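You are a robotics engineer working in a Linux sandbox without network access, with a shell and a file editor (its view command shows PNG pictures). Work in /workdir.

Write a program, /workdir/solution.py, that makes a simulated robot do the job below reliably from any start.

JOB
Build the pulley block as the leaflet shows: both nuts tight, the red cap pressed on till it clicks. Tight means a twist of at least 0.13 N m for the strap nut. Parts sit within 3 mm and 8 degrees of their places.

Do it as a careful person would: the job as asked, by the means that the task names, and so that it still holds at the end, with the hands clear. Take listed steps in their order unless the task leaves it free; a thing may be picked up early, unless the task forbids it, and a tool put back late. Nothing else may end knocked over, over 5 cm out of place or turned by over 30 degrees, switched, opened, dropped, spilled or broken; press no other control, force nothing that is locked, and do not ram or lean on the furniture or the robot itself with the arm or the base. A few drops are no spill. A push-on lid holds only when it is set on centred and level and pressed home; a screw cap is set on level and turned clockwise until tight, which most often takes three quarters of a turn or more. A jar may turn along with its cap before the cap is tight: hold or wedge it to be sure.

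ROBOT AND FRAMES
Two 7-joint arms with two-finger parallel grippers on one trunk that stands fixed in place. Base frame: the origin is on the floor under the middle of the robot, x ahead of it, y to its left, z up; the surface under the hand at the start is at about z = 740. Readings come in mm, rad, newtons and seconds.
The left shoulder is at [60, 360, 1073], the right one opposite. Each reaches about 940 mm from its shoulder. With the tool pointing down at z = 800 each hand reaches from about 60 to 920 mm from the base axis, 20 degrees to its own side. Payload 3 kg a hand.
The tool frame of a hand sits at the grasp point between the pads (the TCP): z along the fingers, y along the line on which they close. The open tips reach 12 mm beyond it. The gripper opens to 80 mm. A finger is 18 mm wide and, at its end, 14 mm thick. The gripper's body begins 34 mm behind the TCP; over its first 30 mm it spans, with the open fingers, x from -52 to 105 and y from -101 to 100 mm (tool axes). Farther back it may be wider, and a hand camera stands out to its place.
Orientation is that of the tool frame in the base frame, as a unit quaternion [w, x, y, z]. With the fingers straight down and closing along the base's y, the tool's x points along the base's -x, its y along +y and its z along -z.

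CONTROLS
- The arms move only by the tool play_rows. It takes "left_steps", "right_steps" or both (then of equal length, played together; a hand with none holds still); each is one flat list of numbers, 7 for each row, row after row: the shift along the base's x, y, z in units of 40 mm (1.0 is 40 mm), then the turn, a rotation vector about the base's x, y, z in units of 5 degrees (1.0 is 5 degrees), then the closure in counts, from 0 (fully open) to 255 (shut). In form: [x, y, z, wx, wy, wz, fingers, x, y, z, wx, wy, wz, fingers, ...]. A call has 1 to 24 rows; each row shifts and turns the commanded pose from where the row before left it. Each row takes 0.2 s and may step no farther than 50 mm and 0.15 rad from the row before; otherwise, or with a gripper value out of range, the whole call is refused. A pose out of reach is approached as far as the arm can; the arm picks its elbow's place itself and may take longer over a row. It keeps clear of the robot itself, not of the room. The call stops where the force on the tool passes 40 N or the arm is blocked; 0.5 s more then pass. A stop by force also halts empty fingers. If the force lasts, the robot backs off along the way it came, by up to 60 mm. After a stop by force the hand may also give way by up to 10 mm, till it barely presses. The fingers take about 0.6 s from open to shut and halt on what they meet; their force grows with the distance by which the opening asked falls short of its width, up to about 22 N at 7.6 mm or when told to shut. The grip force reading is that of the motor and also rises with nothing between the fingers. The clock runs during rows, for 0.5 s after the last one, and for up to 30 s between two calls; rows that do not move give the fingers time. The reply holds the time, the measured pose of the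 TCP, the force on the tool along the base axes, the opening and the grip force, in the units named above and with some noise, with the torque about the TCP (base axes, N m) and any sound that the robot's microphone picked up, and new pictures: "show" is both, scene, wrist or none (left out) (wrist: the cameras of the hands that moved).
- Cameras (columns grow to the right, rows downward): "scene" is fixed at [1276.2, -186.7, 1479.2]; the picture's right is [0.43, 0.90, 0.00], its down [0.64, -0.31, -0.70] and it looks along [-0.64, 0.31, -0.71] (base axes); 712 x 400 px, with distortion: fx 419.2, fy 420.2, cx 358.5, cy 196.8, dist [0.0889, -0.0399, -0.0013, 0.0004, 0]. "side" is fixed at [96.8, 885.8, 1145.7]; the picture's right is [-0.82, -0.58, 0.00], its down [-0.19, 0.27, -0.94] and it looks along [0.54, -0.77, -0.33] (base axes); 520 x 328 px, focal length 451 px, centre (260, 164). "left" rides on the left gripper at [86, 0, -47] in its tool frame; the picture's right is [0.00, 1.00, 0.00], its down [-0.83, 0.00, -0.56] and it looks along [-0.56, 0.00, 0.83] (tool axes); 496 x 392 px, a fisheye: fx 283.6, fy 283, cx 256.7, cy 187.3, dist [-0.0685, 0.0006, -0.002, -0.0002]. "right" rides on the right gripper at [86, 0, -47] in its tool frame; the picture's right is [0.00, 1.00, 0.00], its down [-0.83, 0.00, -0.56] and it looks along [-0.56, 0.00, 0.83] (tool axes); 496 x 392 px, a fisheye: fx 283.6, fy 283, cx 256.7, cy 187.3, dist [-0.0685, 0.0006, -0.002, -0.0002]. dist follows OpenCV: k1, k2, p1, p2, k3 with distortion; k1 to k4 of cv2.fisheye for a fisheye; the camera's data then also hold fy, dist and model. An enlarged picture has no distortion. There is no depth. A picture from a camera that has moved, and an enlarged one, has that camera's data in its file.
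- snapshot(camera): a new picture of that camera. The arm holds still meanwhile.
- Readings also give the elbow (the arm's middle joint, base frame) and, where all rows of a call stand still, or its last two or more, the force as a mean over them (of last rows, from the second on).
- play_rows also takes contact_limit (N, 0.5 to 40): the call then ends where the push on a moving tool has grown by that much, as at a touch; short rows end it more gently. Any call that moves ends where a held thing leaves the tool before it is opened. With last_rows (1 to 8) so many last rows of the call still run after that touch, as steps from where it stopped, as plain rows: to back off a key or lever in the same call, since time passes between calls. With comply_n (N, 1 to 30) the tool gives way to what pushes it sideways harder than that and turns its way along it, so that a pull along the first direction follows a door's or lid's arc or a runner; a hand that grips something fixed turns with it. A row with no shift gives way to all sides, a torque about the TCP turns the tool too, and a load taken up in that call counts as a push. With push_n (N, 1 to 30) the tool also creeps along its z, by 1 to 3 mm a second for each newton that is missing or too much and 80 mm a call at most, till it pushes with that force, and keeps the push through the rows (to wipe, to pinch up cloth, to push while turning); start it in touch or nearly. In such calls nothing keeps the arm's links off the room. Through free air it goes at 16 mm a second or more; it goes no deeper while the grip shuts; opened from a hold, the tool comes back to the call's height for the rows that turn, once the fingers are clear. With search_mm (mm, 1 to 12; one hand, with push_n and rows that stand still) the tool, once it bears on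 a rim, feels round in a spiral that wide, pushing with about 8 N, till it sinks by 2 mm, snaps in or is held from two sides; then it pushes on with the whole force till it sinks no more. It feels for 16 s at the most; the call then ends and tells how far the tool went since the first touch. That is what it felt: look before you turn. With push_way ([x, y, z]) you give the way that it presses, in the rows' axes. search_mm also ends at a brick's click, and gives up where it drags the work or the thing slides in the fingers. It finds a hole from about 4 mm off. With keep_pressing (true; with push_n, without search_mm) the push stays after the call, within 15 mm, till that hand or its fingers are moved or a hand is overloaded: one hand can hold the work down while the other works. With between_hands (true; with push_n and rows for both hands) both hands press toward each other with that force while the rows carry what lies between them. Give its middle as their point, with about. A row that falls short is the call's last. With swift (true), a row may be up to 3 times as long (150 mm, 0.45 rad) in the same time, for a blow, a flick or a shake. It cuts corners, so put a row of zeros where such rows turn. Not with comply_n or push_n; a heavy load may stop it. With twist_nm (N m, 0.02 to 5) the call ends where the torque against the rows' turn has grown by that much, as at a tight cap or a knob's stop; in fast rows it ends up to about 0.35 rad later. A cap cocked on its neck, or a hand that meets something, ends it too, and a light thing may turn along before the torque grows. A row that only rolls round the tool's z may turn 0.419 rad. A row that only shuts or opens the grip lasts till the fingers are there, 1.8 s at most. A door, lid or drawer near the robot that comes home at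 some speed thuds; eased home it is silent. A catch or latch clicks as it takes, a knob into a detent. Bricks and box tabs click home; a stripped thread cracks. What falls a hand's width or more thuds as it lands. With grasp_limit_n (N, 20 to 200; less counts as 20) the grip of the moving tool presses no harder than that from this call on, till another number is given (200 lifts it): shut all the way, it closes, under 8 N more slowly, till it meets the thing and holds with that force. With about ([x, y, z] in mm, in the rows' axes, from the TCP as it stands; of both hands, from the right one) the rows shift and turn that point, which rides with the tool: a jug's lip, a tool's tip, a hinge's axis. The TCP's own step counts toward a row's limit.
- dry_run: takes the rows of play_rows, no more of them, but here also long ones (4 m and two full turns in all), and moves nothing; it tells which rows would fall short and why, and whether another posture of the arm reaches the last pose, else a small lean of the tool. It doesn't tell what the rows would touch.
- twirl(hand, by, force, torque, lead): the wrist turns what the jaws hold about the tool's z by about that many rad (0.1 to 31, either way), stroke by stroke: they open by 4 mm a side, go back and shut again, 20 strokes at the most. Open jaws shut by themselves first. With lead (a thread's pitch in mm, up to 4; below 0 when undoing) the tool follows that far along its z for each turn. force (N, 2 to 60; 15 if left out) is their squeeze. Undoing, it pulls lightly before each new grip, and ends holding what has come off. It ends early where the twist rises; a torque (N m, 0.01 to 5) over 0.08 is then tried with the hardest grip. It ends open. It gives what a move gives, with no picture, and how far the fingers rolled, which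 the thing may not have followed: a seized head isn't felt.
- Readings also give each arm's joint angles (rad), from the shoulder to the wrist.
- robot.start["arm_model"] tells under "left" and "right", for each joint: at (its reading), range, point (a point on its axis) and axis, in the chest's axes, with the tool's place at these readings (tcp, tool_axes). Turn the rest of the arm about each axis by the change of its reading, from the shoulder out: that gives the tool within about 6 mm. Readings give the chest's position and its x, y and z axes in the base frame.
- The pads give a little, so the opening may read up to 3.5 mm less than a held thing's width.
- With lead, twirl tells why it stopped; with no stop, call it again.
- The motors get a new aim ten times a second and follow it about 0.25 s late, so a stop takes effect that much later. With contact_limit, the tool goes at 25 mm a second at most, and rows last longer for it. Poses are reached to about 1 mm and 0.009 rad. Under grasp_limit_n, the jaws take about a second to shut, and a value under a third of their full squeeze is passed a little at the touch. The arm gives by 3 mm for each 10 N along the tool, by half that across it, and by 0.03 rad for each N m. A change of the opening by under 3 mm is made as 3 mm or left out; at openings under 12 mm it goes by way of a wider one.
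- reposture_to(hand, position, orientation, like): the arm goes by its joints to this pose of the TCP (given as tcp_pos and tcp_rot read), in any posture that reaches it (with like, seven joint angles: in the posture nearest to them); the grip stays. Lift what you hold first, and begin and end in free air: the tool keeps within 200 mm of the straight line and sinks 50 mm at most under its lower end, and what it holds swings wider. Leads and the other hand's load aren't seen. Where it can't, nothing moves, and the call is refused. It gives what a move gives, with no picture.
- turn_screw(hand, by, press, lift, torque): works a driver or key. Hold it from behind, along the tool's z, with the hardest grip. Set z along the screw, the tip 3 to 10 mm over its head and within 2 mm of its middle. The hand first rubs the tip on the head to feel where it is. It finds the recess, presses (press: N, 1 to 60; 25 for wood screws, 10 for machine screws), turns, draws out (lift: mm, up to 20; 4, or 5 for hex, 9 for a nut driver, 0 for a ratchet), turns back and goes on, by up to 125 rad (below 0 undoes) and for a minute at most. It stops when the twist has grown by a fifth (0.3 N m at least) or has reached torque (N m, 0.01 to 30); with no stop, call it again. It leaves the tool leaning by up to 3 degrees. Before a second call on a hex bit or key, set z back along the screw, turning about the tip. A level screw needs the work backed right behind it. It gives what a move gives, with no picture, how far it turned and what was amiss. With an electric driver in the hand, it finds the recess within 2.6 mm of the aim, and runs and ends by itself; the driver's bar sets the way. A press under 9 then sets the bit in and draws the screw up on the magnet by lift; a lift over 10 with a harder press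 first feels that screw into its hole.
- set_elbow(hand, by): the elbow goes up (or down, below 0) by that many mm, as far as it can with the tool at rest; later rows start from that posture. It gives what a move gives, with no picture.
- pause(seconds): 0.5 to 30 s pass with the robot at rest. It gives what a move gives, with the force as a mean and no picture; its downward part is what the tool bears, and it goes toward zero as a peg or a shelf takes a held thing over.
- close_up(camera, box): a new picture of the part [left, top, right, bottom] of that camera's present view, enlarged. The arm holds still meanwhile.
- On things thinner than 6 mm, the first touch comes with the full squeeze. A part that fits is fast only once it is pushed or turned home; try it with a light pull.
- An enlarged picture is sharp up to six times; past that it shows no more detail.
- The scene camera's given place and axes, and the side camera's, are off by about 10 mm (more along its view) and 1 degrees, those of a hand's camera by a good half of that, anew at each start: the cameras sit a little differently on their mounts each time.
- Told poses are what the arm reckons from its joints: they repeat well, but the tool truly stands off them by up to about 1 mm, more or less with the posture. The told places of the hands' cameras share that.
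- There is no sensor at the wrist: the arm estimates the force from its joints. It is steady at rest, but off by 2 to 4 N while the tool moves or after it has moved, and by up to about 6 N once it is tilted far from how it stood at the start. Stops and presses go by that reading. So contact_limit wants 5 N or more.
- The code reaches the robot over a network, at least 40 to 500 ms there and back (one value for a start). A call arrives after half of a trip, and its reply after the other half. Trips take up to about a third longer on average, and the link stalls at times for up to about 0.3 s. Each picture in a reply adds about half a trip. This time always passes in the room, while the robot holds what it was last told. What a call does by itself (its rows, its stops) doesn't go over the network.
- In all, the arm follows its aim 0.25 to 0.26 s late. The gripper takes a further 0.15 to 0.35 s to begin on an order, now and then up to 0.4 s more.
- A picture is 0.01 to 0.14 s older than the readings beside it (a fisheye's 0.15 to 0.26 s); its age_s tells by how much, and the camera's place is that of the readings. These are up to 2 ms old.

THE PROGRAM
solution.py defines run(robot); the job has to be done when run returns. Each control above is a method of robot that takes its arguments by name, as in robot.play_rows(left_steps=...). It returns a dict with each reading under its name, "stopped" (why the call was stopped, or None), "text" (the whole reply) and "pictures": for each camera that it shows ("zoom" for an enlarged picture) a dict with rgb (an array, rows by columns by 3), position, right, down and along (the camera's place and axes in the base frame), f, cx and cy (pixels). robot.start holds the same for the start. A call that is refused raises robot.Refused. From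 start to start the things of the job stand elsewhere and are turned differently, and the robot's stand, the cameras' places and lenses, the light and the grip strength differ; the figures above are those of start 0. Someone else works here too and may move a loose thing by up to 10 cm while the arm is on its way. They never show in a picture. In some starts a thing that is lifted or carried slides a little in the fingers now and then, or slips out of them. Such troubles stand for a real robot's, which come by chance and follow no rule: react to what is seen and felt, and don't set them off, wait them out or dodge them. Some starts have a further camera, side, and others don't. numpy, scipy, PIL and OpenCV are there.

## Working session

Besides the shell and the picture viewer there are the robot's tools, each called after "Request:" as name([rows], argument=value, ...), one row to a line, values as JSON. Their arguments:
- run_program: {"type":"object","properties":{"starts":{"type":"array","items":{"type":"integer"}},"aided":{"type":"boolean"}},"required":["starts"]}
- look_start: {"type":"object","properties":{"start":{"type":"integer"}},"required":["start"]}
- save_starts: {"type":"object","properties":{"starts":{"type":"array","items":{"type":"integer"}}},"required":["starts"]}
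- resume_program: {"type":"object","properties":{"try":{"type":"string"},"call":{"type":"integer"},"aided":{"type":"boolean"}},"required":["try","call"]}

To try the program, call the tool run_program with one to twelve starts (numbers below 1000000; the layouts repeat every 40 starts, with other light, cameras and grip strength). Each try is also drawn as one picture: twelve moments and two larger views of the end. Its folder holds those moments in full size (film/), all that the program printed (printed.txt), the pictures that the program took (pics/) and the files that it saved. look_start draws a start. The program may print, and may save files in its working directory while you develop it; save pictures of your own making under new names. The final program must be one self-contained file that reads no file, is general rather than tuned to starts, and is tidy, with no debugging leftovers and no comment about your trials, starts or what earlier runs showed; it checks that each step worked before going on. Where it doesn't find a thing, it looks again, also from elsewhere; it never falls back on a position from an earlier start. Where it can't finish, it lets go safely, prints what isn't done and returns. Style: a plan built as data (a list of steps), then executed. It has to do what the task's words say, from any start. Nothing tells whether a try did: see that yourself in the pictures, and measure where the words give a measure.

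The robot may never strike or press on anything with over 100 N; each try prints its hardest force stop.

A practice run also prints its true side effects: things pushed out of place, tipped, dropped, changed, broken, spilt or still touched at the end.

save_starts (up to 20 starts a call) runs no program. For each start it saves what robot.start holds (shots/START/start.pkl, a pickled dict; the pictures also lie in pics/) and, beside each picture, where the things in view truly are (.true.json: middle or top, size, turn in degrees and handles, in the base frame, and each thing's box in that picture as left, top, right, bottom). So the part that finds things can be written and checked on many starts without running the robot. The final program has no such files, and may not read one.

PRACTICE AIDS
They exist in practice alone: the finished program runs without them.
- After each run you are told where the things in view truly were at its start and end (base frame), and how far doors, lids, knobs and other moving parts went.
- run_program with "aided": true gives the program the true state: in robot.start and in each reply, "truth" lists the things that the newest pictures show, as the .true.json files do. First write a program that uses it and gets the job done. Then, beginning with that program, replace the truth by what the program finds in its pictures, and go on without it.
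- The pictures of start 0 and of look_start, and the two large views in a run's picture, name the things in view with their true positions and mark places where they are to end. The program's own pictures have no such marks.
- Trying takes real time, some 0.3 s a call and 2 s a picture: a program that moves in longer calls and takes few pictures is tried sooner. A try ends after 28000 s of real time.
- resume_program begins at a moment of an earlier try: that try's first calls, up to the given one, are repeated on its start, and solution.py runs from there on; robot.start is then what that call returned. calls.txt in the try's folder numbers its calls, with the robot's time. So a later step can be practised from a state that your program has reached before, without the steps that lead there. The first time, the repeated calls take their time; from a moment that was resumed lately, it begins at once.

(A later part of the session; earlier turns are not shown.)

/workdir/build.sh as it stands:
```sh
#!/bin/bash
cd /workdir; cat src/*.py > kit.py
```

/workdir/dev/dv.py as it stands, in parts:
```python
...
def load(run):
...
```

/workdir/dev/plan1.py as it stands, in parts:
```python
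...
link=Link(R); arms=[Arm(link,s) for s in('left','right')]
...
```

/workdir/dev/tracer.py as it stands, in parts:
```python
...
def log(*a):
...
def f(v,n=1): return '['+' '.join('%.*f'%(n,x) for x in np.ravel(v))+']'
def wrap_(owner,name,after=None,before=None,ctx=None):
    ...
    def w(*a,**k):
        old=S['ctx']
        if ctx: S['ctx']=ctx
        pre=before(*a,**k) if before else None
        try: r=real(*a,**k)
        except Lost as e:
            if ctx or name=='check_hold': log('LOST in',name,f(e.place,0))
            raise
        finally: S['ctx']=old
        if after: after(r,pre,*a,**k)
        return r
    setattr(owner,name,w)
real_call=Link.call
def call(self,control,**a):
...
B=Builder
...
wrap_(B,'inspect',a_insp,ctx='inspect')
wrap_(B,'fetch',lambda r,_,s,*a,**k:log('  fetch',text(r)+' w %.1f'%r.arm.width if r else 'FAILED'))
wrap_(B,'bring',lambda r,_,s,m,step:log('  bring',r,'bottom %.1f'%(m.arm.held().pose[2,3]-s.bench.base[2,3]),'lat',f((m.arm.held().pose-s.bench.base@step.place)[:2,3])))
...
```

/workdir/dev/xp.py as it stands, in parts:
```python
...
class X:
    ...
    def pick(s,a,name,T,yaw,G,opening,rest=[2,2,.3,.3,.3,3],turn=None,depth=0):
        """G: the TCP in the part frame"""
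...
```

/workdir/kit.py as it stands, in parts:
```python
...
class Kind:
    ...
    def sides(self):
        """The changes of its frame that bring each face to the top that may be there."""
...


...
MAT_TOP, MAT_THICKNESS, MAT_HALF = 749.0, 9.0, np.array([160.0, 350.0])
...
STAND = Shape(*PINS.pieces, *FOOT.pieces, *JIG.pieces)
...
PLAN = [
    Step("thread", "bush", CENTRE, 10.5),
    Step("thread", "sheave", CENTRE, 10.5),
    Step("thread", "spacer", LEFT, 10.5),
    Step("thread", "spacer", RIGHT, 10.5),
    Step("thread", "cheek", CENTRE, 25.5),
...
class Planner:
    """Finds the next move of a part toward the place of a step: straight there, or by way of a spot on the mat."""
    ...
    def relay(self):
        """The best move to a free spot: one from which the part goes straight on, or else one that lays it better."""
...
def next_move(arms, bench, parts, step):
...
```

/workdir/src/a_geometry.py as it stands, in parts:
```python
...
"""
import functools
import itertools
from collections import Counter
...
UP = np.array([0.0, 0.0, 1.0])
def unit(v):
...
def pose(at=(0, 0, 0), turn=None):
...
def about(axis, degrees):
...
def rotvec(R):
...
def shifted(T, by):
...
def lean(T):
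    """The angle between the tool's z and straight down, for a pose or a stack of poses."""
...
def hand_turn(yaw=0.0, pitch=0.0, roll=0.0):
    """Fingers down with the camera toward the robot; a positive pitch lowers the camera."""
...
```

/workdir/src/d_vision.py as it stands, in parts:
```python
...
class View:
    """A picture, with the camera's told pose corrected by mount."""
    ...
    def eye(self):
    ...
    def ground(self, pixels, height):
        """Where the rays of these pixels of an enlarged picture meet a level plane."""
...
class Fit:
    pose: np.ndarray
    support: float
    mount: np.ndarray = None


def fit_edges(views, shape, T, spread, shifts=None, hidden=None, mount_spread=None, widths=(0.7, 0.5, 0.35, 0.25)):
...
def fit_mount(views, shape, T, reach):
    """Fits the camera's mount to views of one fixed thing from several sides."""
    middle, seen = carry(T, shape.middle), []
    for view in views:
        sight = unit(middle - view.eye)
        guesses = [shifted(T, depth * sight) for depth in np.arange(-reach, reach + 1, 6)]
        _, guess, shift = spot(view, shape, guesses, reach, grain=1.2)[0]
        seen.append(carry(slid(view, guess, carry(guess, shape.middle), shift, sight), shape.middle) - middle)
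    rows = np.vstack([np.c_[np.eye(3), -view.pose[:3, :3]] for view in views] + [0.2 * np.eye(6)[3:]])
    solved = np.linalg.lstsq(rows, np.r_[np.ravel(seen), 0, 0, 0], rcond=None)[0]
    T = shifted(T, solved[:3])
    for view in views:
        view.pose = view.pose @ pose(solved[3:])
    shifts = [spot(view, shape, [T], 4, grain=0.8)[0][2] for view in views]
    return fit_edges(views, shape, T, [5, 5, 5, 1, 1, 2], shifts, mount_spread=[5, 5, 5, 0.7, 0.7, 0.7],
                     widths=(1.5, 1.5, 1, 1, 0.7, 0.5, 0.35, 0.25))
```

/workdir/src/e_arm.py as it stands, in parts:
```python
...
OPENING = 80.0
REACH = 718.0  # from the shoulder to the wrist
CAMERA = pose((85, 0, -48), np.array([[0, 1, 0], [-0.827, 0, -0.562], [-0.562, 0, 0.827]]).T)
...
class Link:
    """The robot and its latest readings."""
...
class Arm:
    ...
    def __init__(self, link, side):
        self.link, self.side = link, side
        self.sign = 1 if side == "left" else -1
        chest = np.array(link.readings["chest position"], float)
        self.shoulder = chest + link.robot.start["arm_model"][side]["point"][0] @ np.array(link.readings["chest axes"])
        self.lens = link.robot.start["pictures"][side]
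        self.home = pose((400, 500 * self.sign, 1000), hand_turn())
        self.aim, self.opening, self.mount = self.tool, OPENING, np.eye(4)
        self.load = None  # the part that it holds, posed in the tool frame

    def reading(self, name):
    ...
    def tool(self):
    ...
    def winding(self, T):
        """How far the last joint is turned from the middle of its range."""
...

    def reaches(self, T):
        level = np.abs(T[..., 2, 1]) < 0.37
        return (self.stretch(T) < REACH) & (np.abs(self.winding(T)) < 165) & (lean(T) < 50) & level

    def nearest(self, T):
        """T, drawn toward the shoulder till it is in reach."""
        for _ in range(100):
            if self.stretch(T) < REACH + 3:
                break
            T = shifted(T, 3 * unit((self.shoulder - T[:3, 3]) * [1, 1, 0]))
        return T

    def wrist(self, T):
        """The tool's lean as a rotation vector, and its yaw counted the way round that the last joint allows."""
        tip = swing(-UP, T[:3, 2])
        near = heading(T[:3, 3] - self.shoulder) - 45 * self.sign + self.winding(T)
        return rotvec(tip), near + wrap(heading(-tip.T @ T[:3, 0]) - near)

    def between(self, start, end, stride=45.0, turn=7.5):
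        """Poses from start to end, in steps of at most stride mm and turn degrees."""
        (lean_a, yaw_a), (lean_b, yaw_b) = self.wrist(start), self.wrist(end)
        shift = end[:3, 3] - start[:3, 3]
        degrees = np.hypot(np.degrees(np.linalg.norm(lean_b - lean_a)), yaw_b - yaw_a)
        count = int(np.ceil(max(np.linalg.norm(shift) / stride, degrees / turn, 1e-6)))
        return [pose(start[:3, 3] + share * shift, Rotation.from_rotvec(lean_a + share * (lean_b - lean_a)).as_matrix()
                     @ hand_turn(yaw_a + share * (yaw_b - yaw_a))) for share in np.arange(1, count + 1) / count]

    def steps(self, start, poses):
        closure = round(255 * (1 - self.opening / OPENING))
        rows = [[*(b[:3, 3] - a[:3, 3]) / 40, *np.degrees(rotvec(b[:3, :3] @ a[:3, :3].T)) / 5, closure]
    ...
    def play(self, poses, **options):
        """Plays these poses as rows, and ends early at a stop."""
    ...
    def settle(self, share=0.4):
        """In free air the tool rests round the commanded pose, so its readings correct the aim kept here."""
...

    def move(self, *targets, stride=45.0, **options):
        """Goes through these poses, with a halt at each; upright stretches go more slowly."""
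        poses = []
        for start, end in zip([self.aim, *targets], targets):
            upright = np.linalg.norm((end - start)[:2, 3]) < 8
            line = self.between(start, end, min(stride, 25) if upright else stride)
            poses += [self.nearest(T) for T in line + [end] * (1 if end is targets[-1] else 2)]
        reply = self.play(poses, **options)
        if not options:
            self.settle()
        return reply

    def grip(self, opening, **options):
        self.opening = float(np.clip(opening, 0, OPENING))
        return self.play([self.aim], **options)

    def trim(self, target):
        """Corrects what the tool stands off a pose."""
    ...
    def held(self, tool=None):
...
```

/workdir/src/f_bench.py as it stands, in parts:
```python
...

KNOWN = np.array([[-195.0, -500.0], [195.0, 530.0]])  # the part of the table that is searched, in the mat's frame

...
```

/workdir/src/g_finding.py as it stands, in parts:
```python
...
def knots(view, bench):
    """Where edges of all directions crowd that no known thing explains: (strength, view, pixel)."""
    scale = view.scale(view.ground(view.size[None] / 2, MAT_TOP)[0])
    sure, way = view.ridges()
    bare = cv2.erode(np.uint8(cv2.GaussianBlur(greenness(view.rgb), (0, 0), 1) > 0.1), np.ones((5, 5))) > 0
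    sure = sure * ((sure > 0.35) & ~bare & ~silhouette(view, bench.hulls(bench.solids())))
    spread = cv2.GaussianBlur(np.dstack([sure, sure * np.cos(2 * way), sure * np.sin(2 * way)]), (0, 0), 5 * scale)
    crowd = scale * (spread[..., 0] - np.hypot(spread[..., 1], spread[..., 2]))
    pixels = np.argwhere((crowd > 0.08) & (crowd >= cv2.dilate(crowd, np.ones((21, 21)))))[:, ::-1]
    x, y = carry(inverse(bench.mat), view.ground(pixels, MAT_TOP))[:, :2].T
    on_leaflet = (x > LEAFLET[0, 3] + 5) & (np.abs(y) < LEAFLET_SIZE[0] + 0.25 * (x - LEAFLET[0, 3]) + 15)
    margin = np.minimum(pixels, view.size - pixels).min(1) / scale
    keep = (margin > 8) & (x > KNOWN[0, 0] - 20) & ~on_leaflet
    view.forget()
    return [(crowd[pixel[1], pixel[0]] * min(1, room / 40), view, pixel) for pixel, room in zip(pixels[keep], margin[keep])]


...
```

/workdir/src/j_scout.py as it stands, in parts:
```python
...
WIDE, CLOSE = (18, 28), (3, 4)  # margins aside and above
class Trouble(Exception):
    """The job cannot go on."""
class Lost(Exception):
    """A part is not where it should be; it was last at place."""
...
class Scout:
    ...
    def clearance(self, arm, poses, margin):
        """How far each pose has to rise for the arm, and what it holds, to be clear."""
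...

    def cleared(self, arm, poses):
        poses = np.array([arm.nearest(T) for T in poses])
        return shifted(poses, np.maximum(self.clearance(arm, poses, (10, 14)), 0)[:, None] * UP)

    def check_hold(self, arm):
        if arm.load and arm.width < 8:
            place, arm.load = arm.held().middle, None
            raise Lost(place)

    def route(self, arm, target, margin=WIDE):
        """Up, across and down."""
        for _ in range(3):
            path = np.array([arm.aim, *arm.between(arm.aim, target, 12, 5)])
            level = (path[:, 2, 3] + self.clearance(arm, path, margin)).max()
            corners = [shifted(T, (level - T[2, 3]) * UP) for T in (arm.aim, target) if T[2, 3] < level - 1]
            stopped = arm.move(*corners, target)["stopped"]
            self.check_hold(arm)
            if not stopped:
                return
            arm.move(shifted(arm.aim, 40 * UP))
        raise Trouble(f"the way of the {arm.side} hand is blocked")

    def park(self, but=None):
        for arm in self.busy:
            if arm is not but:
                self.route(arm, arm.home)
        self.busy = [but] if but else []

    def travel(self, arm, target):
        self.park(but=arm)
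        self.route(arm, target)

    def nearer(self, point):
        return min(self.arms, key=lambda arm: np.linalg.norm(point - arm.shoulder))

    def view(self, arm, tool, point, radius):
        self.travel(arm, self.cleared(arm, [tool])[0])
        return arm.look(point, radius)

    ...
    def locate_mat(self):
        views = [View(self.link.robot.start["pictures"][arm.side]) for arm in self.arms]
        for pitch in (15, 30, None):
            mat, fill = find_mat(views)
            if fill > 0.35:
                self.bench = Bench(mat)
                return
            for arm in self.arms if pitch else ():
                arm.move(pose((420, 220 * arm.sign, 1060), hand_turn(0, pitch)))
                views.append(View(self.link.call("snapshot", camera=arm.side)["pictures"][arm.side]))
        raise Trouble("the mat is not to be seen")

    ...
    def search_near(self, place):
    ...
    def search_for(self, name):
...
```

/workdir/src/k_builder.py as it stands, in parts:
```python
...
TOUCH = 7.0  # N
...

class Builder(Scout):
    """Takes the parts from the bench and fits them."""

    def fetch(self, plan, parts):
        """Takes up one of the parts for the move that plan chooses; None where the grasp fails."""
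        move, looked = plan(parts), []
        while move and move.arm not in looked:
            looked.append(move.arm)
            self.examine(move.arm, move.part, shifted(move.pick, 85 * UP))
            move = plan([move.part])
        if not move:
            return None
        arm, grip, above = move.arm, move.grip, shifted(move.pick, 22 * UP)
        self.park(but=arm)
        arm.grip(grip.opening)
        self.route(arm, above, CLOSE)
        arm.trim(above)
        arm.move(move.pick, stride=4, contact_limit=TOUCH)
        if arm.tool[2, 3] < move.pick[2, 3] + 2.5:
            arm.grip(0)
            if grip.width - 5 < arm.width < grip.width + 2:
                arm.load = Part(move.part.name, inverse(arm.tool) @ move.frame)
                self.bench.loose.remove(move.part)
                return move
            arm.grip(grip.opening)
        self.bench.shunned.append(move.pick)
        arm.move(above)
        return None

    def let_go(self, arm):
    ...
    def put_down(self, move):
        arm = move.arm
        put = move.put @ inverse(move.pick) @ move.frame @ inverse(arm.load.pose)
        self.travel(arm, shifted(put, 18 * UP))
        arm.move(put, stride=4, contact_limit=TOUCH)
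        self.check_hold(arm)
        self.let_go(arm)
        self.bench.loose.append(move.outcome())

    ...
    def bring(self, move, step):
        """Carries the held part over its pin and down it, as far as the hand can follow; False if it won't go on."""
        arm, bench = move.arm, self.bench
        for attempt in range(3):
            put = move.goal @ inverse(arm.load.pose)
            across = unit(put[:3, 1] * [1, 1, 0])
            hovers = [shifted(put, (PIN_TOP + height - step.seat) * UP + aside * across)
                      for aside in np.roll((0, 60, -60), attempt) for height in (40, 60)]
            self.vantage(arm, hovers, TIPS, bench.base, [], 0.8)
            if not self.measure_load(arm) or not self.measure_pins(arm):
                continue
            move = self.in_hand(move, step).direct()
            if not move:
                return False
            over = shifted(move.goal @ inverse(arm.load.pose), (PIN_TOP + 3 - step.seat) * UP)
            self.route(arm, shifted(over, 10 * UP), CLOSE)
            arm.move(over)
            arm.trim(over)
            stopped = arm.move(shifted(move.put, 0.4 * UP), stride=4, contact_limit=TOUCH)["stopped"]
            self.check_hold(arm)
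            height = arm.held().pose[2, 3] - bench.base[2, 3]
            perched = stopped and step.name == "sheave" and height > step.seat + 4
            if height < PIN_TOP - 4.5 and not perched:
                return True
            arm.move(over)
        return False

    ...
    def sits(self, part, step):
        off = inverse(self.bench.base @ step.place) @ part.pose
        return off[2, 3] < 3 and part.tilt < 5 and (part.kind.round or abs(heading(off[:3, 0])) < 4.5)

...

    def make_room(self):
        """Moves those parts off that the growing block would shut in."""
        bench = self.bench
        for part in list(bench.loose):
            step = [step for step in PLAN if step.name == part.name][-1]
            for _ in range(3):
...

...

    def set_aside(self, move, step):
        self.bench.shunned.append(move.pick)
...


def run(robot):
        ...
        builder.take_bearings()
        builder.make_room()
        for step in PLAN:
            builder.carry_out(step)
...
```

```bash
cd /workdir && head -8 runs/022_start3/printed.txt | cut -c1-150; ./py - <<'E'
import pickle,numpy as np
np.set_printoptions(precision=3,suppress=True)
for s in (3,0):
  S=pickle.load(open(f'/workdir/shots/{s}/start.pkl','rb'))
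  for side in('left','right'):
    m=S['arm_model'][side]
    if s==3:
      for k in m: print(side,k,np.array(m[k]).tolist())
    print(S[side+'_joint angles'])
E
```

```text
go 5 (614 49 899 y-29 p0 r0) w45 [ 0.29  0.48  0.23  1.88 -0.14  0.8   0.08] [ 262.  279. 1316.] 
go 8 (614 49 899 y-99 p30 r0) w-36 [-0.32  0.61  0.79  2.    0.17  0.59 -1.53] [ 295.  375. 1299.] 
go 13 (614 49 900 y39 p30 r0) w124 [ 0.94  0.47 -0.38  1.98 -0.57  0.65  1.76] [ 209.  206. 1319.] 
go 15 (614 49 900 y19 p0 r0) w94 [ 0.52  0.47 -0.01  1.89  0.01  0.79  0.85] [ 248.  254. 1318.] 
go 18 (399 499 999 y0 p0 r0) w23 [ 0.03 -0.5  -0.44  2.73 -0.26  0.89 -0.18] [ -26.  398. 1386.] 
go 21 (600 100 899 y0 p0 r0) w71 [ 0.47  0.38 -0.02  2.03  0.01  0.73  0.44] [ 233.  274. 1336.] 
go 24 (399 500 999 y0 p0 r0) w23 [ 0.02 -0.5  -0.43  2.73 -0.26  0.89 -0.19] [ -25.  396. 1386.] 
go 26 (430 450 899 y0 p9 r0) w30 [ 0.14 -0.22 -0.45  2.89 -0.17  0.28 -0.14] [  70.  395. 1398.] 
left at [0.0569, -0.16912, 0.0644, 2.29476, 0.01152, 1.017, 0.11484]
left range [[-2.86234, 2.86234], [-1.72788, 1.72788], [-2.86234, 2.86234], [0.10472, 3.03687], [-2.86234, 2.86234], [-0.57596, 3.12414], [-3.64774, 2.07694]]
left point [[60.0, 360.0, 0.0], [60.0, 360.0, 0.0], [6.9, 363.0, 311.5], [87.6, 353.1, 325.4], [454.9, 310.1, 193.1], [454.9, 310.1, 193.1], [542.2, 300.2, 85.9]]
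left axis [[0.0, 0.0, -1.0], [0.0569, 0.9984, 0.0], [0.1681, -0.0096, -0.9857], [0.1201, 0.9927, 0.0108], [-0.8443, 0.0964, 0.5271], [0.1141, 0.9935, 0.001], [0.0013, -0.0012, 1.0]]
left slides [False, False, False, False, False, False, False]
left tcp [542.1, 300.3, -14.1]
left tool_axes [[-1.0, -0.0005, 0.0013], [-0.0005, 1.0, 0.0012], [-0.0013, 0.0012, -1.0]]
[0.058, -0.169, 0.065, 2.295, 0.012, 1.018, 0.115]
right at [0.33545, 0.02531, 0.07313, 2.01917, 0.0, 1.09694, 0.41155]
right range [[-2.86234, 2.86234], [-1.72788, 1.72788], [-2.86234, 2.86234], [0.10472, 3.03687], [-2.86234, 2.86234], [-0.57596, 3.12414], [-3.64774, 2.07694]]
right point [[60.0, -360.0, 0.0], [60.0, -360.0, 0.0], [67.5, -357.4, 315.9], [143.2, -324.6, 313.8], [491.3, -173.7, 212.1], [491.3, -173.7, 212.1], [572.0, -138.6, 105.1]]
right axis [[0.0, 0.0, 1.0], [-0.3293, 0.9442, 0.0], [0.0239, 0.0083, 0.9997], [-0.3973, 0.9177, 0.0018], [0.8164, 0.3543, -0.4561], [-0.3973, 0.9177, 0.0018], [-0.0004, 0.0018, -1.0]]
right slides [False, False, False, False, False, False, False]
right tcp [572.0, -138.4, 5.1]
right tool_axes [[-1.0, 0.0031, 0.0004], [0.0031, 1.0, 0.0018], [-0.0004, 0.0018, -1.0]]
[0.335, 0.024, 0.073, 2.019, 0.0, 1.096, 0.412]
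[0.024, -0.265, -0.005, 2.55, 0.002, 0.853, 0.021]
[0.363, 0.017, 0.077, 2.218, -0.002, 0.906, 0.44]
```

```bash
cd /workdir && cat > dev/ed.py <<'E'
def sub(p,old,new,count=1):
    p='/workdir/src/'+p if '/' not in p else p
    s=open(p).read(); assert s.count(old)>=1,(p,old); open(p,'w').write(s.replace(old,new,count))
def between(p,a,b,new):
    """replace from marker a up to (not including) marker b"""
    p='/workdir/src/'+p if '/' not in p else p
    s=open(p).read(); i=s.index(a); j=s.index(b,i+1) if b else len(s); open(p,'w').write(s[:i]+new+s[j:])
E
./py - <<'E'
from ed import *
sub('e_arm.py','''REACH = 718.0  # from the shoulder to the wrist''','''FOLDED, REACH = 245.0, 718.0  # from the shoulder to the wrist''')
sub('e_arm.py','pose((400, 500 * self.sign, 1000), hand_turn())','pose((540, 520 * self.sign, 1020), hand_turn())')
between('e_arm.py','    def reaches(','    def wrist(','''    def reaches(self, T):
        stretch, level = self.stretch(T), np.abs(T[..., 2, 1]) < 0.37
        return (FOLDED < stretch) & (stretch < REACH) & (np.abs(self.winding(T)) < 162) & (lean(T) < 50) & level

    def nearest(self, T, folded=FOLDED):
        """T, drawn toward the shoulder or away from it till it is in reach."""
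        for _ in range(100):
            stretch = self.stretch(T)
            if folded - 3 < stretch < REACH + 3:
                break
            T = shifted(T, np.copysign(3, stretch - folded) * unit((self.shoulder - T[:3, 3]) * [1, 1, 0]))
        return T

    def at(self, T):
        return np.linalg.norm((self.tool - T)[:3, 3]) < 4 and np.linalg.norm(rotvec(self.tool[:3, :3] @ T[:3, :3].T)) < 0.04

    @property
    def wound(self):
        """Whether the upper arm has turned round about itself, so that the first joint is near its end."""
        return np.abs(self.reading("joint angles")[[0, 2]]).sum() > 3.4

    def unwind(self):
        like = [float(angle) for angle in self.link.robot.start[f"{self.side}_joint angles"]]
        with contextlib.suppress(self.link.robot.Refused):
            self.link.call("reposture_to", hand=self.side, position=self.reading("tcp_pos").tolist(),
                           orientation=self.reading("tcp_rot").tolist(), like=like)
        self.aim = self.tool

''')
sub('a_geometry.py','import functools\n','import contextlib\nimport functools\n')
between('e_arm.py','    def move(','    def grip(','''    def follow(self, poses, **options):
        """Goes through these poses and comes to rest; returns why it was stopped, if it was."""
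        stopped = self.play([self.nearest(T) for T in [*poses, poses[-1]]], **options)["stopped"]
        if not options:
            self.settle()
        return stopped

    def move(self, target, stride=25.0, **options):
        return self.follow(self.between(self.aim, target, stride), **options)

''')
sub('e_arm.py','def between(self, start, end, stride=45.0, turn=7.5)','def between(self, start, end, stride, turn=7.5)')
between('j_scout.py','    def cleared(','    def park(','''    def cleared(self, arm, poses):
        poses = np.array([arm.nearest(T, FOLDED + 60) for T in poses])
        return shifted(poses, np.maximum(self.clearance(arm, poses, (10, 14)), 0)[:, None] * UP)

    def check_hold(self, arm, stopped=None):
        if arm.load and (arm.width < 8 or "left the tool" in (stopped or "")):
            place, arm.load = arm.held().middle, None
            raise Lost(place)

    def way(self, arm, target, margin):
        """Rows that go up, across and down, no higher than the things on the way ask for."""
        path = np.array([arm.aim, *arm.between(arm.aim, target, 9 if arm.load else 14, 2.5)])
        level = path[:, 2, 3] + self.clearance(arm, path, margin)
        level[[0, -1]] = np.maximum(level, path[:, 2, 3])[[0, -1]]
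        count = np.arange(len(path))
        level = (level - 8 * np.maximum(np.abs(count[:, None] - count) - 1, 0)).max(1)
        level = np.minimum(np.maximum.accumulate(level), np.maximum.accumulate(level[::-1])[::-1])
        path[:, 2, 3] = level
        up = arm.between(arm.aim, path[0], 20) if level[0] > arm.aim[2, 3] + 1 else []
        down = [path[-1], *arm.between(path[-1], target, 25)] if level[-1] > target[2, 3] + 1 else []
        return [*up, *path[:-1:3], path[-1], *down]

    def route(self, arm, target, margin=WIDE):
        """Goes to a pose clear of the things on the bench; False if the arm does not get there."""
        for _ in range(3):
            stopped = arm.follow(self.way(arm, target, margin))
            self.check_hold(arm, stopped)
            if stopped:
                self.check_hold(arm, arm.move(shifted(arm.aim, 40 * UP)))
            elif arm.wound:
                self.check_hold(arm, arm.follow(self.way(arm, arm.home, WIDE)))
                arm.unwind()
            else:
                break
            margin = WIDE
        return arm.at(target)

''')
sub('j_scout.py','''        self.park(but=arm)
        self.route(arm, target)
''','''        self.park(but=arm)
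        return self.route(arm, target)
''')
sub('j_scout.py','> 165))','> 160))')
sub('j_scout.py','''                arm.move(pose((420, 220 * arm.sign, 1060), hand_turn(0, pitch)))''','''                arm.move(pose((500, 220 * arm.sign, 1060), hand_turn(0, pitch)))''')
sub('d_vision.py','''+ [0.2 * np.eye(6)[3:]])
    solved = np.linalg.lstsq(rows, np.r_[np.ravel(seen), 0, 0, 0], rcond=None)[0]
    T = shifted(T, solved[:3])
''','''+ [np.diag([0, 0, 9, 0.2, 0.2, 0.2])])
    solved = np.linalg.lstsq(rows, np.r_[np.ravel(seen), np.zeros(6)], rcond=None)[0]
    T = shifted(T, solved[:3] * [1, 1, 0])
''')
sub('d_vision.py','[5, 5, 5, 1, 1, 2], shifts','[5, 5, 0.12, 0.3, 0.3, 2], shifts')
sub('d_vision.py','''to views of one fixed thing from several sides."""''','''to views from several sides of one fixed thing, whose height is known."""''')
sub('k_builder.py','''        self.route(arm, above, CLOSE)
        arm.trim(above)
        arm.move(move.pick, stride=4, contact_limit=TOUCH)
        if arm.tool[2, 3] < move.pick[2, 3] + 2.5:
''','''        if self.route(arm, above, CLOSE):
            arm.trim(above)
            arm.move(move.pick, stride=4, contact_limit=TOUCH)
        if arm.at(move.pick):
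''')
sub('k_builder.py','''        arm.move(above)
        return None
''','''        return None
''')
sub('k_builder.py','''        arm.move(put, stride=4, contact_limit=TOUCH)
        self.check_hold(arm)
''','''        self.check_hold(arm, arm.move(put, stride=4, contact_limit=TOUCH))
''')
sub('k_builder.py','''            self.route(arm, shifted(over, 10 * UP), CLOSE)
            arm.move(over)
            arm.trim(over)
            stopped = arm.move(shifted(move.put, 0.4 * UP), stride=4, contact_limit=TOUCH)["stopped"]
            self.check_hold(arm)
''','''            if not self.route(arm, shifted(over, 8 * UP), CLOSE):
                return False
            self.check_hold(arm, arm.move(over))
            arm.trim(over)
            stopped = arm.move(shifted(move.put, 0.4 * UP), stride=4, contact_limit=TOUCH)
            self.check_hold(arm, stopped)
''')
sub('k_builder.py','off[2, 3] < 3 and part.tilt < 5 and','off[2, 3] < 4.5 and part.tilt < 10 and')
between('k_builder.py','    def make_room(','    def set_aside(','''    def shut_in(self, part):
        """Whether the growing block would shut this part in before its turn."""
        if part.weighed or np.linalg.norm(part.middle - self.bench.base[:3, 3]) > 170:
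            return False
        threatened = Planner(self.arms, self.bench, part, last_step(part.name)).threatened()
        part.weighed = not threatened
        return threatened

    def move_off(self, part):
        move = self.fetch(lambda parts: Planner(self.arms, self.bench, part, last_step(part.name)).relay(), [part])
        part.weighed = not move and part.failures > 1
        if move:
            self.put_down(move)

    def advance(self, step):
        """Makes one move toward a step; True once the step is done."""
        bench = self.bench
        for part in filter(self.shut_in, bench.loose):
            self.move_off(part)
            return False
        self.search_for(step.name)
        parts = [part for part in bench.loose if part.name == step.name]
        if not parts:
            raise Trouble(f"no {step.name} is to be found")
        move = self.fetch(lambda parts: next_move(self.arms, bench, parts, step), parts)
        self.link.sounds.clear()
        if move and not move.final:
            self.put_down(move)
        elif move and not self.bring(move, step):
            self.set_aside(move, step)
        elif move:
            if not getattr(self, step.action)(move.arm, step):
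                raise Trouble(f"the {step.name} does not sit right")
            return True
        return False

    def carry_out(self, step):
        for _ in range(14):
            try:
                if self.advance(step):
                    self.bench.built.append(step)
                    return
            except Lost as lost:
                self.search_near(lost.place)
        raise Trouble(f"the {step.name} could not be fitted")

''')
sub('k_builder.py','        builder.make_room()\n','')
sub('k_builder.py','''class Builder(Scout):''','''def last_step(name):
    return [step for step in PLAN if step.name == name][-1]


class Builder(Scout):''')
sub('k_builder.py','''        if not move:
            return None
        arm, grip''','''        if not move:
            for part in parts:
                part.failures += 1
            return None
        arm, grip''')
sub('k_builder.py','''        self.bench.shunned.append(move.pick)
        return None
''','''        self.bench.shunned.append(move.pick)
        move.part.failures += 1
        return None
''')
sub('f_bench.py','''    pose: np.ndarray

''','''    pose: np.ndarray
    weighed: bool = False  # it may stay where it is till its turn
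    failures: int = 0

''')
sub('f_bench.py','KNOWN = np.array([[-195.0, -500.0], [195.0, 530.0]])','KNOWN = np.array([[-240.0, -560.0], [300.0, 580.0]])')
sub('g_finding.py','''    keep = (margin > 8) & (x > KNOWN[0, 0] - 20) & ~on_leaflet
''','''    near = np.linalg.norm(view.ground(pixels, MAT_TOP) - view.eye, axis=1) < 340
    keep = (margin > 8) & (x > KNOWN[0, 0]) & (x < KNOWN[1, 0]) & near & ~on_leaflet
''')
sub('/workdir/dev/tracer.py','''    return r
Link.call=call''','''    if side and 'out of reach' in r['text'] and control!='reposture_to': i=r['text'].find('out of reach'); log('      ',r['text'][i+45:].split('\\n')[0][:140])
    if side and (np.abs(np.array(r[side+'_joint angles'])[[0,2]]).sum()>2.3 or 'out of reach' in r['text']): log('       JOINTS',side,f(r[side+'_joint angles'],2),f(r[side+'_tcp_pos'],0))
    return r
Link.call=call''')
sub('/workdir/dev/tracer.py',"' w %.1f'%r.arm.width","' w %.1f g %.0f'%(r.arm.width,r.arm.reading('grip_force'))")
E
./build.sh; cat > solution.py <<'E'
import sys; sys.path[:0]=['/workdir','/workdir/dev']
from tracer import run
E
cat > /tmp/t.py <<'E'
from dv import *
import glob,time
for run in ['018_start0','018_start3','019_start11','019_start22','019_start8','019_start31']:
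    L=pickle.load(open(f'/workdir/runs/{run}/log.pkl','rb')); C=pickle.load(open('/workdir/dev/cals.pkl','rb'))[run]
    for side in('left','right'):
        views=[View(l[2]) for l in L if l[0]=='cal' and l[1]==side]; B=C[side][1]
        F=fit_mount(views,STAND,pose([B[0,3]+8,B[1,3]-9,749],about(UP,91)),26)
        print(run,side,'old',B[:3,3],C[side][0][:3,3],'new',F.pose[:3,3],F.mount[:3,3],'%.2f'%F.support)
E
./py /tmp/t.py
```

```text
018_start0 left old [715.7  100.15 748.73] [-0.14 -3.11  5.59] new [715.69 100.14 748.88] [-0.14 -3.    5.5 ] 0.63
018_start0 right old [714.16 101.3  749.26] [ 4.7   2.12 -0.42] new [714.15 101.3  749.11] [ 4.69  2.02 -0.34] 0.65
018_start3 left old [614.66  50.78 749.67] [-3.53  3.09 -6.85] new [614.64  50.79 749.28] [-3.55  2.82 -6.62] 0.66
018_start3 right old [615.16  50.05 749.55] [-3.25  4.   -0.25] new [615.16  50.04 749.22] [-3.25  3.77 -0.05] 0.67
019_start11 left old [764.83 100.16 749.5 ] [ 4.78 -0.53  2.84] new [764.85 100.2  749.2 ] [ 4.77 -0.73  3.05] 0.61
019_start11 right old [765.14  99.95 749.85] [-2.46  0.27  5.62] new [765.15  99.94 749.34] [-2.46 -0.07  5.93] 0.62
019_start22 left old [665.11 -49.94 748.12] [-3.34  3.28  1.57] new [665.13 -49.96 748.63] [-3.31  3.63  1.27] 0.60
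019_start22 right old [664.98 -48.72 749.68] [ 5.52 -2.25  2.93] new [664.96 -48.72 749.32] [ 5.49 -2.49  3.13] 0.64
019_start8 left old [614.48  51.31 749.71] [ 1.98 -0.4  -0.62] new [614.48  51.33 749.3 ] [ 1.96 -0.68 -0.36] 0.63
019_start8 right old [614.32  50.67 748.65] [ 0.89 -3.63 -3.6 ] new [614.33  50.67 748.85] [ 0.89 -3.49 -3.71] 0.64
019_start31 left old [665.02  51.01 748.86] [-7.05 -3.2  10.16] new [665.02  51.   748.94] [-7.05 -3.16 10.12] 0.66
019_start31 right old [664.54  50.81 749.33] [-1.65  1.45 -4.83] new [664.53  50.81 749.14] [-1.65  1.31 -4.73] 0.64
```

```bash
cd /workdir && sed -i 's/\[5, 5, 0.12, 0.3, 0.3, 2\]/[5, 5, 0.08, 0.3, 0.3, 2]/' src/d_vision.py && ./build.sh && cat > solution.py <<'E'
import sys; sys.path[:0]=['/workdir','/workdir/dev']
from tracer import run
E
./py -c "import threadpoolctl"
```

```text
Traceback (most recent call last):
  File "<string>", line 1, in <module>
    import threadpoolctl
ModuleNotFoundError: No module named 'threadpoolctl'
```

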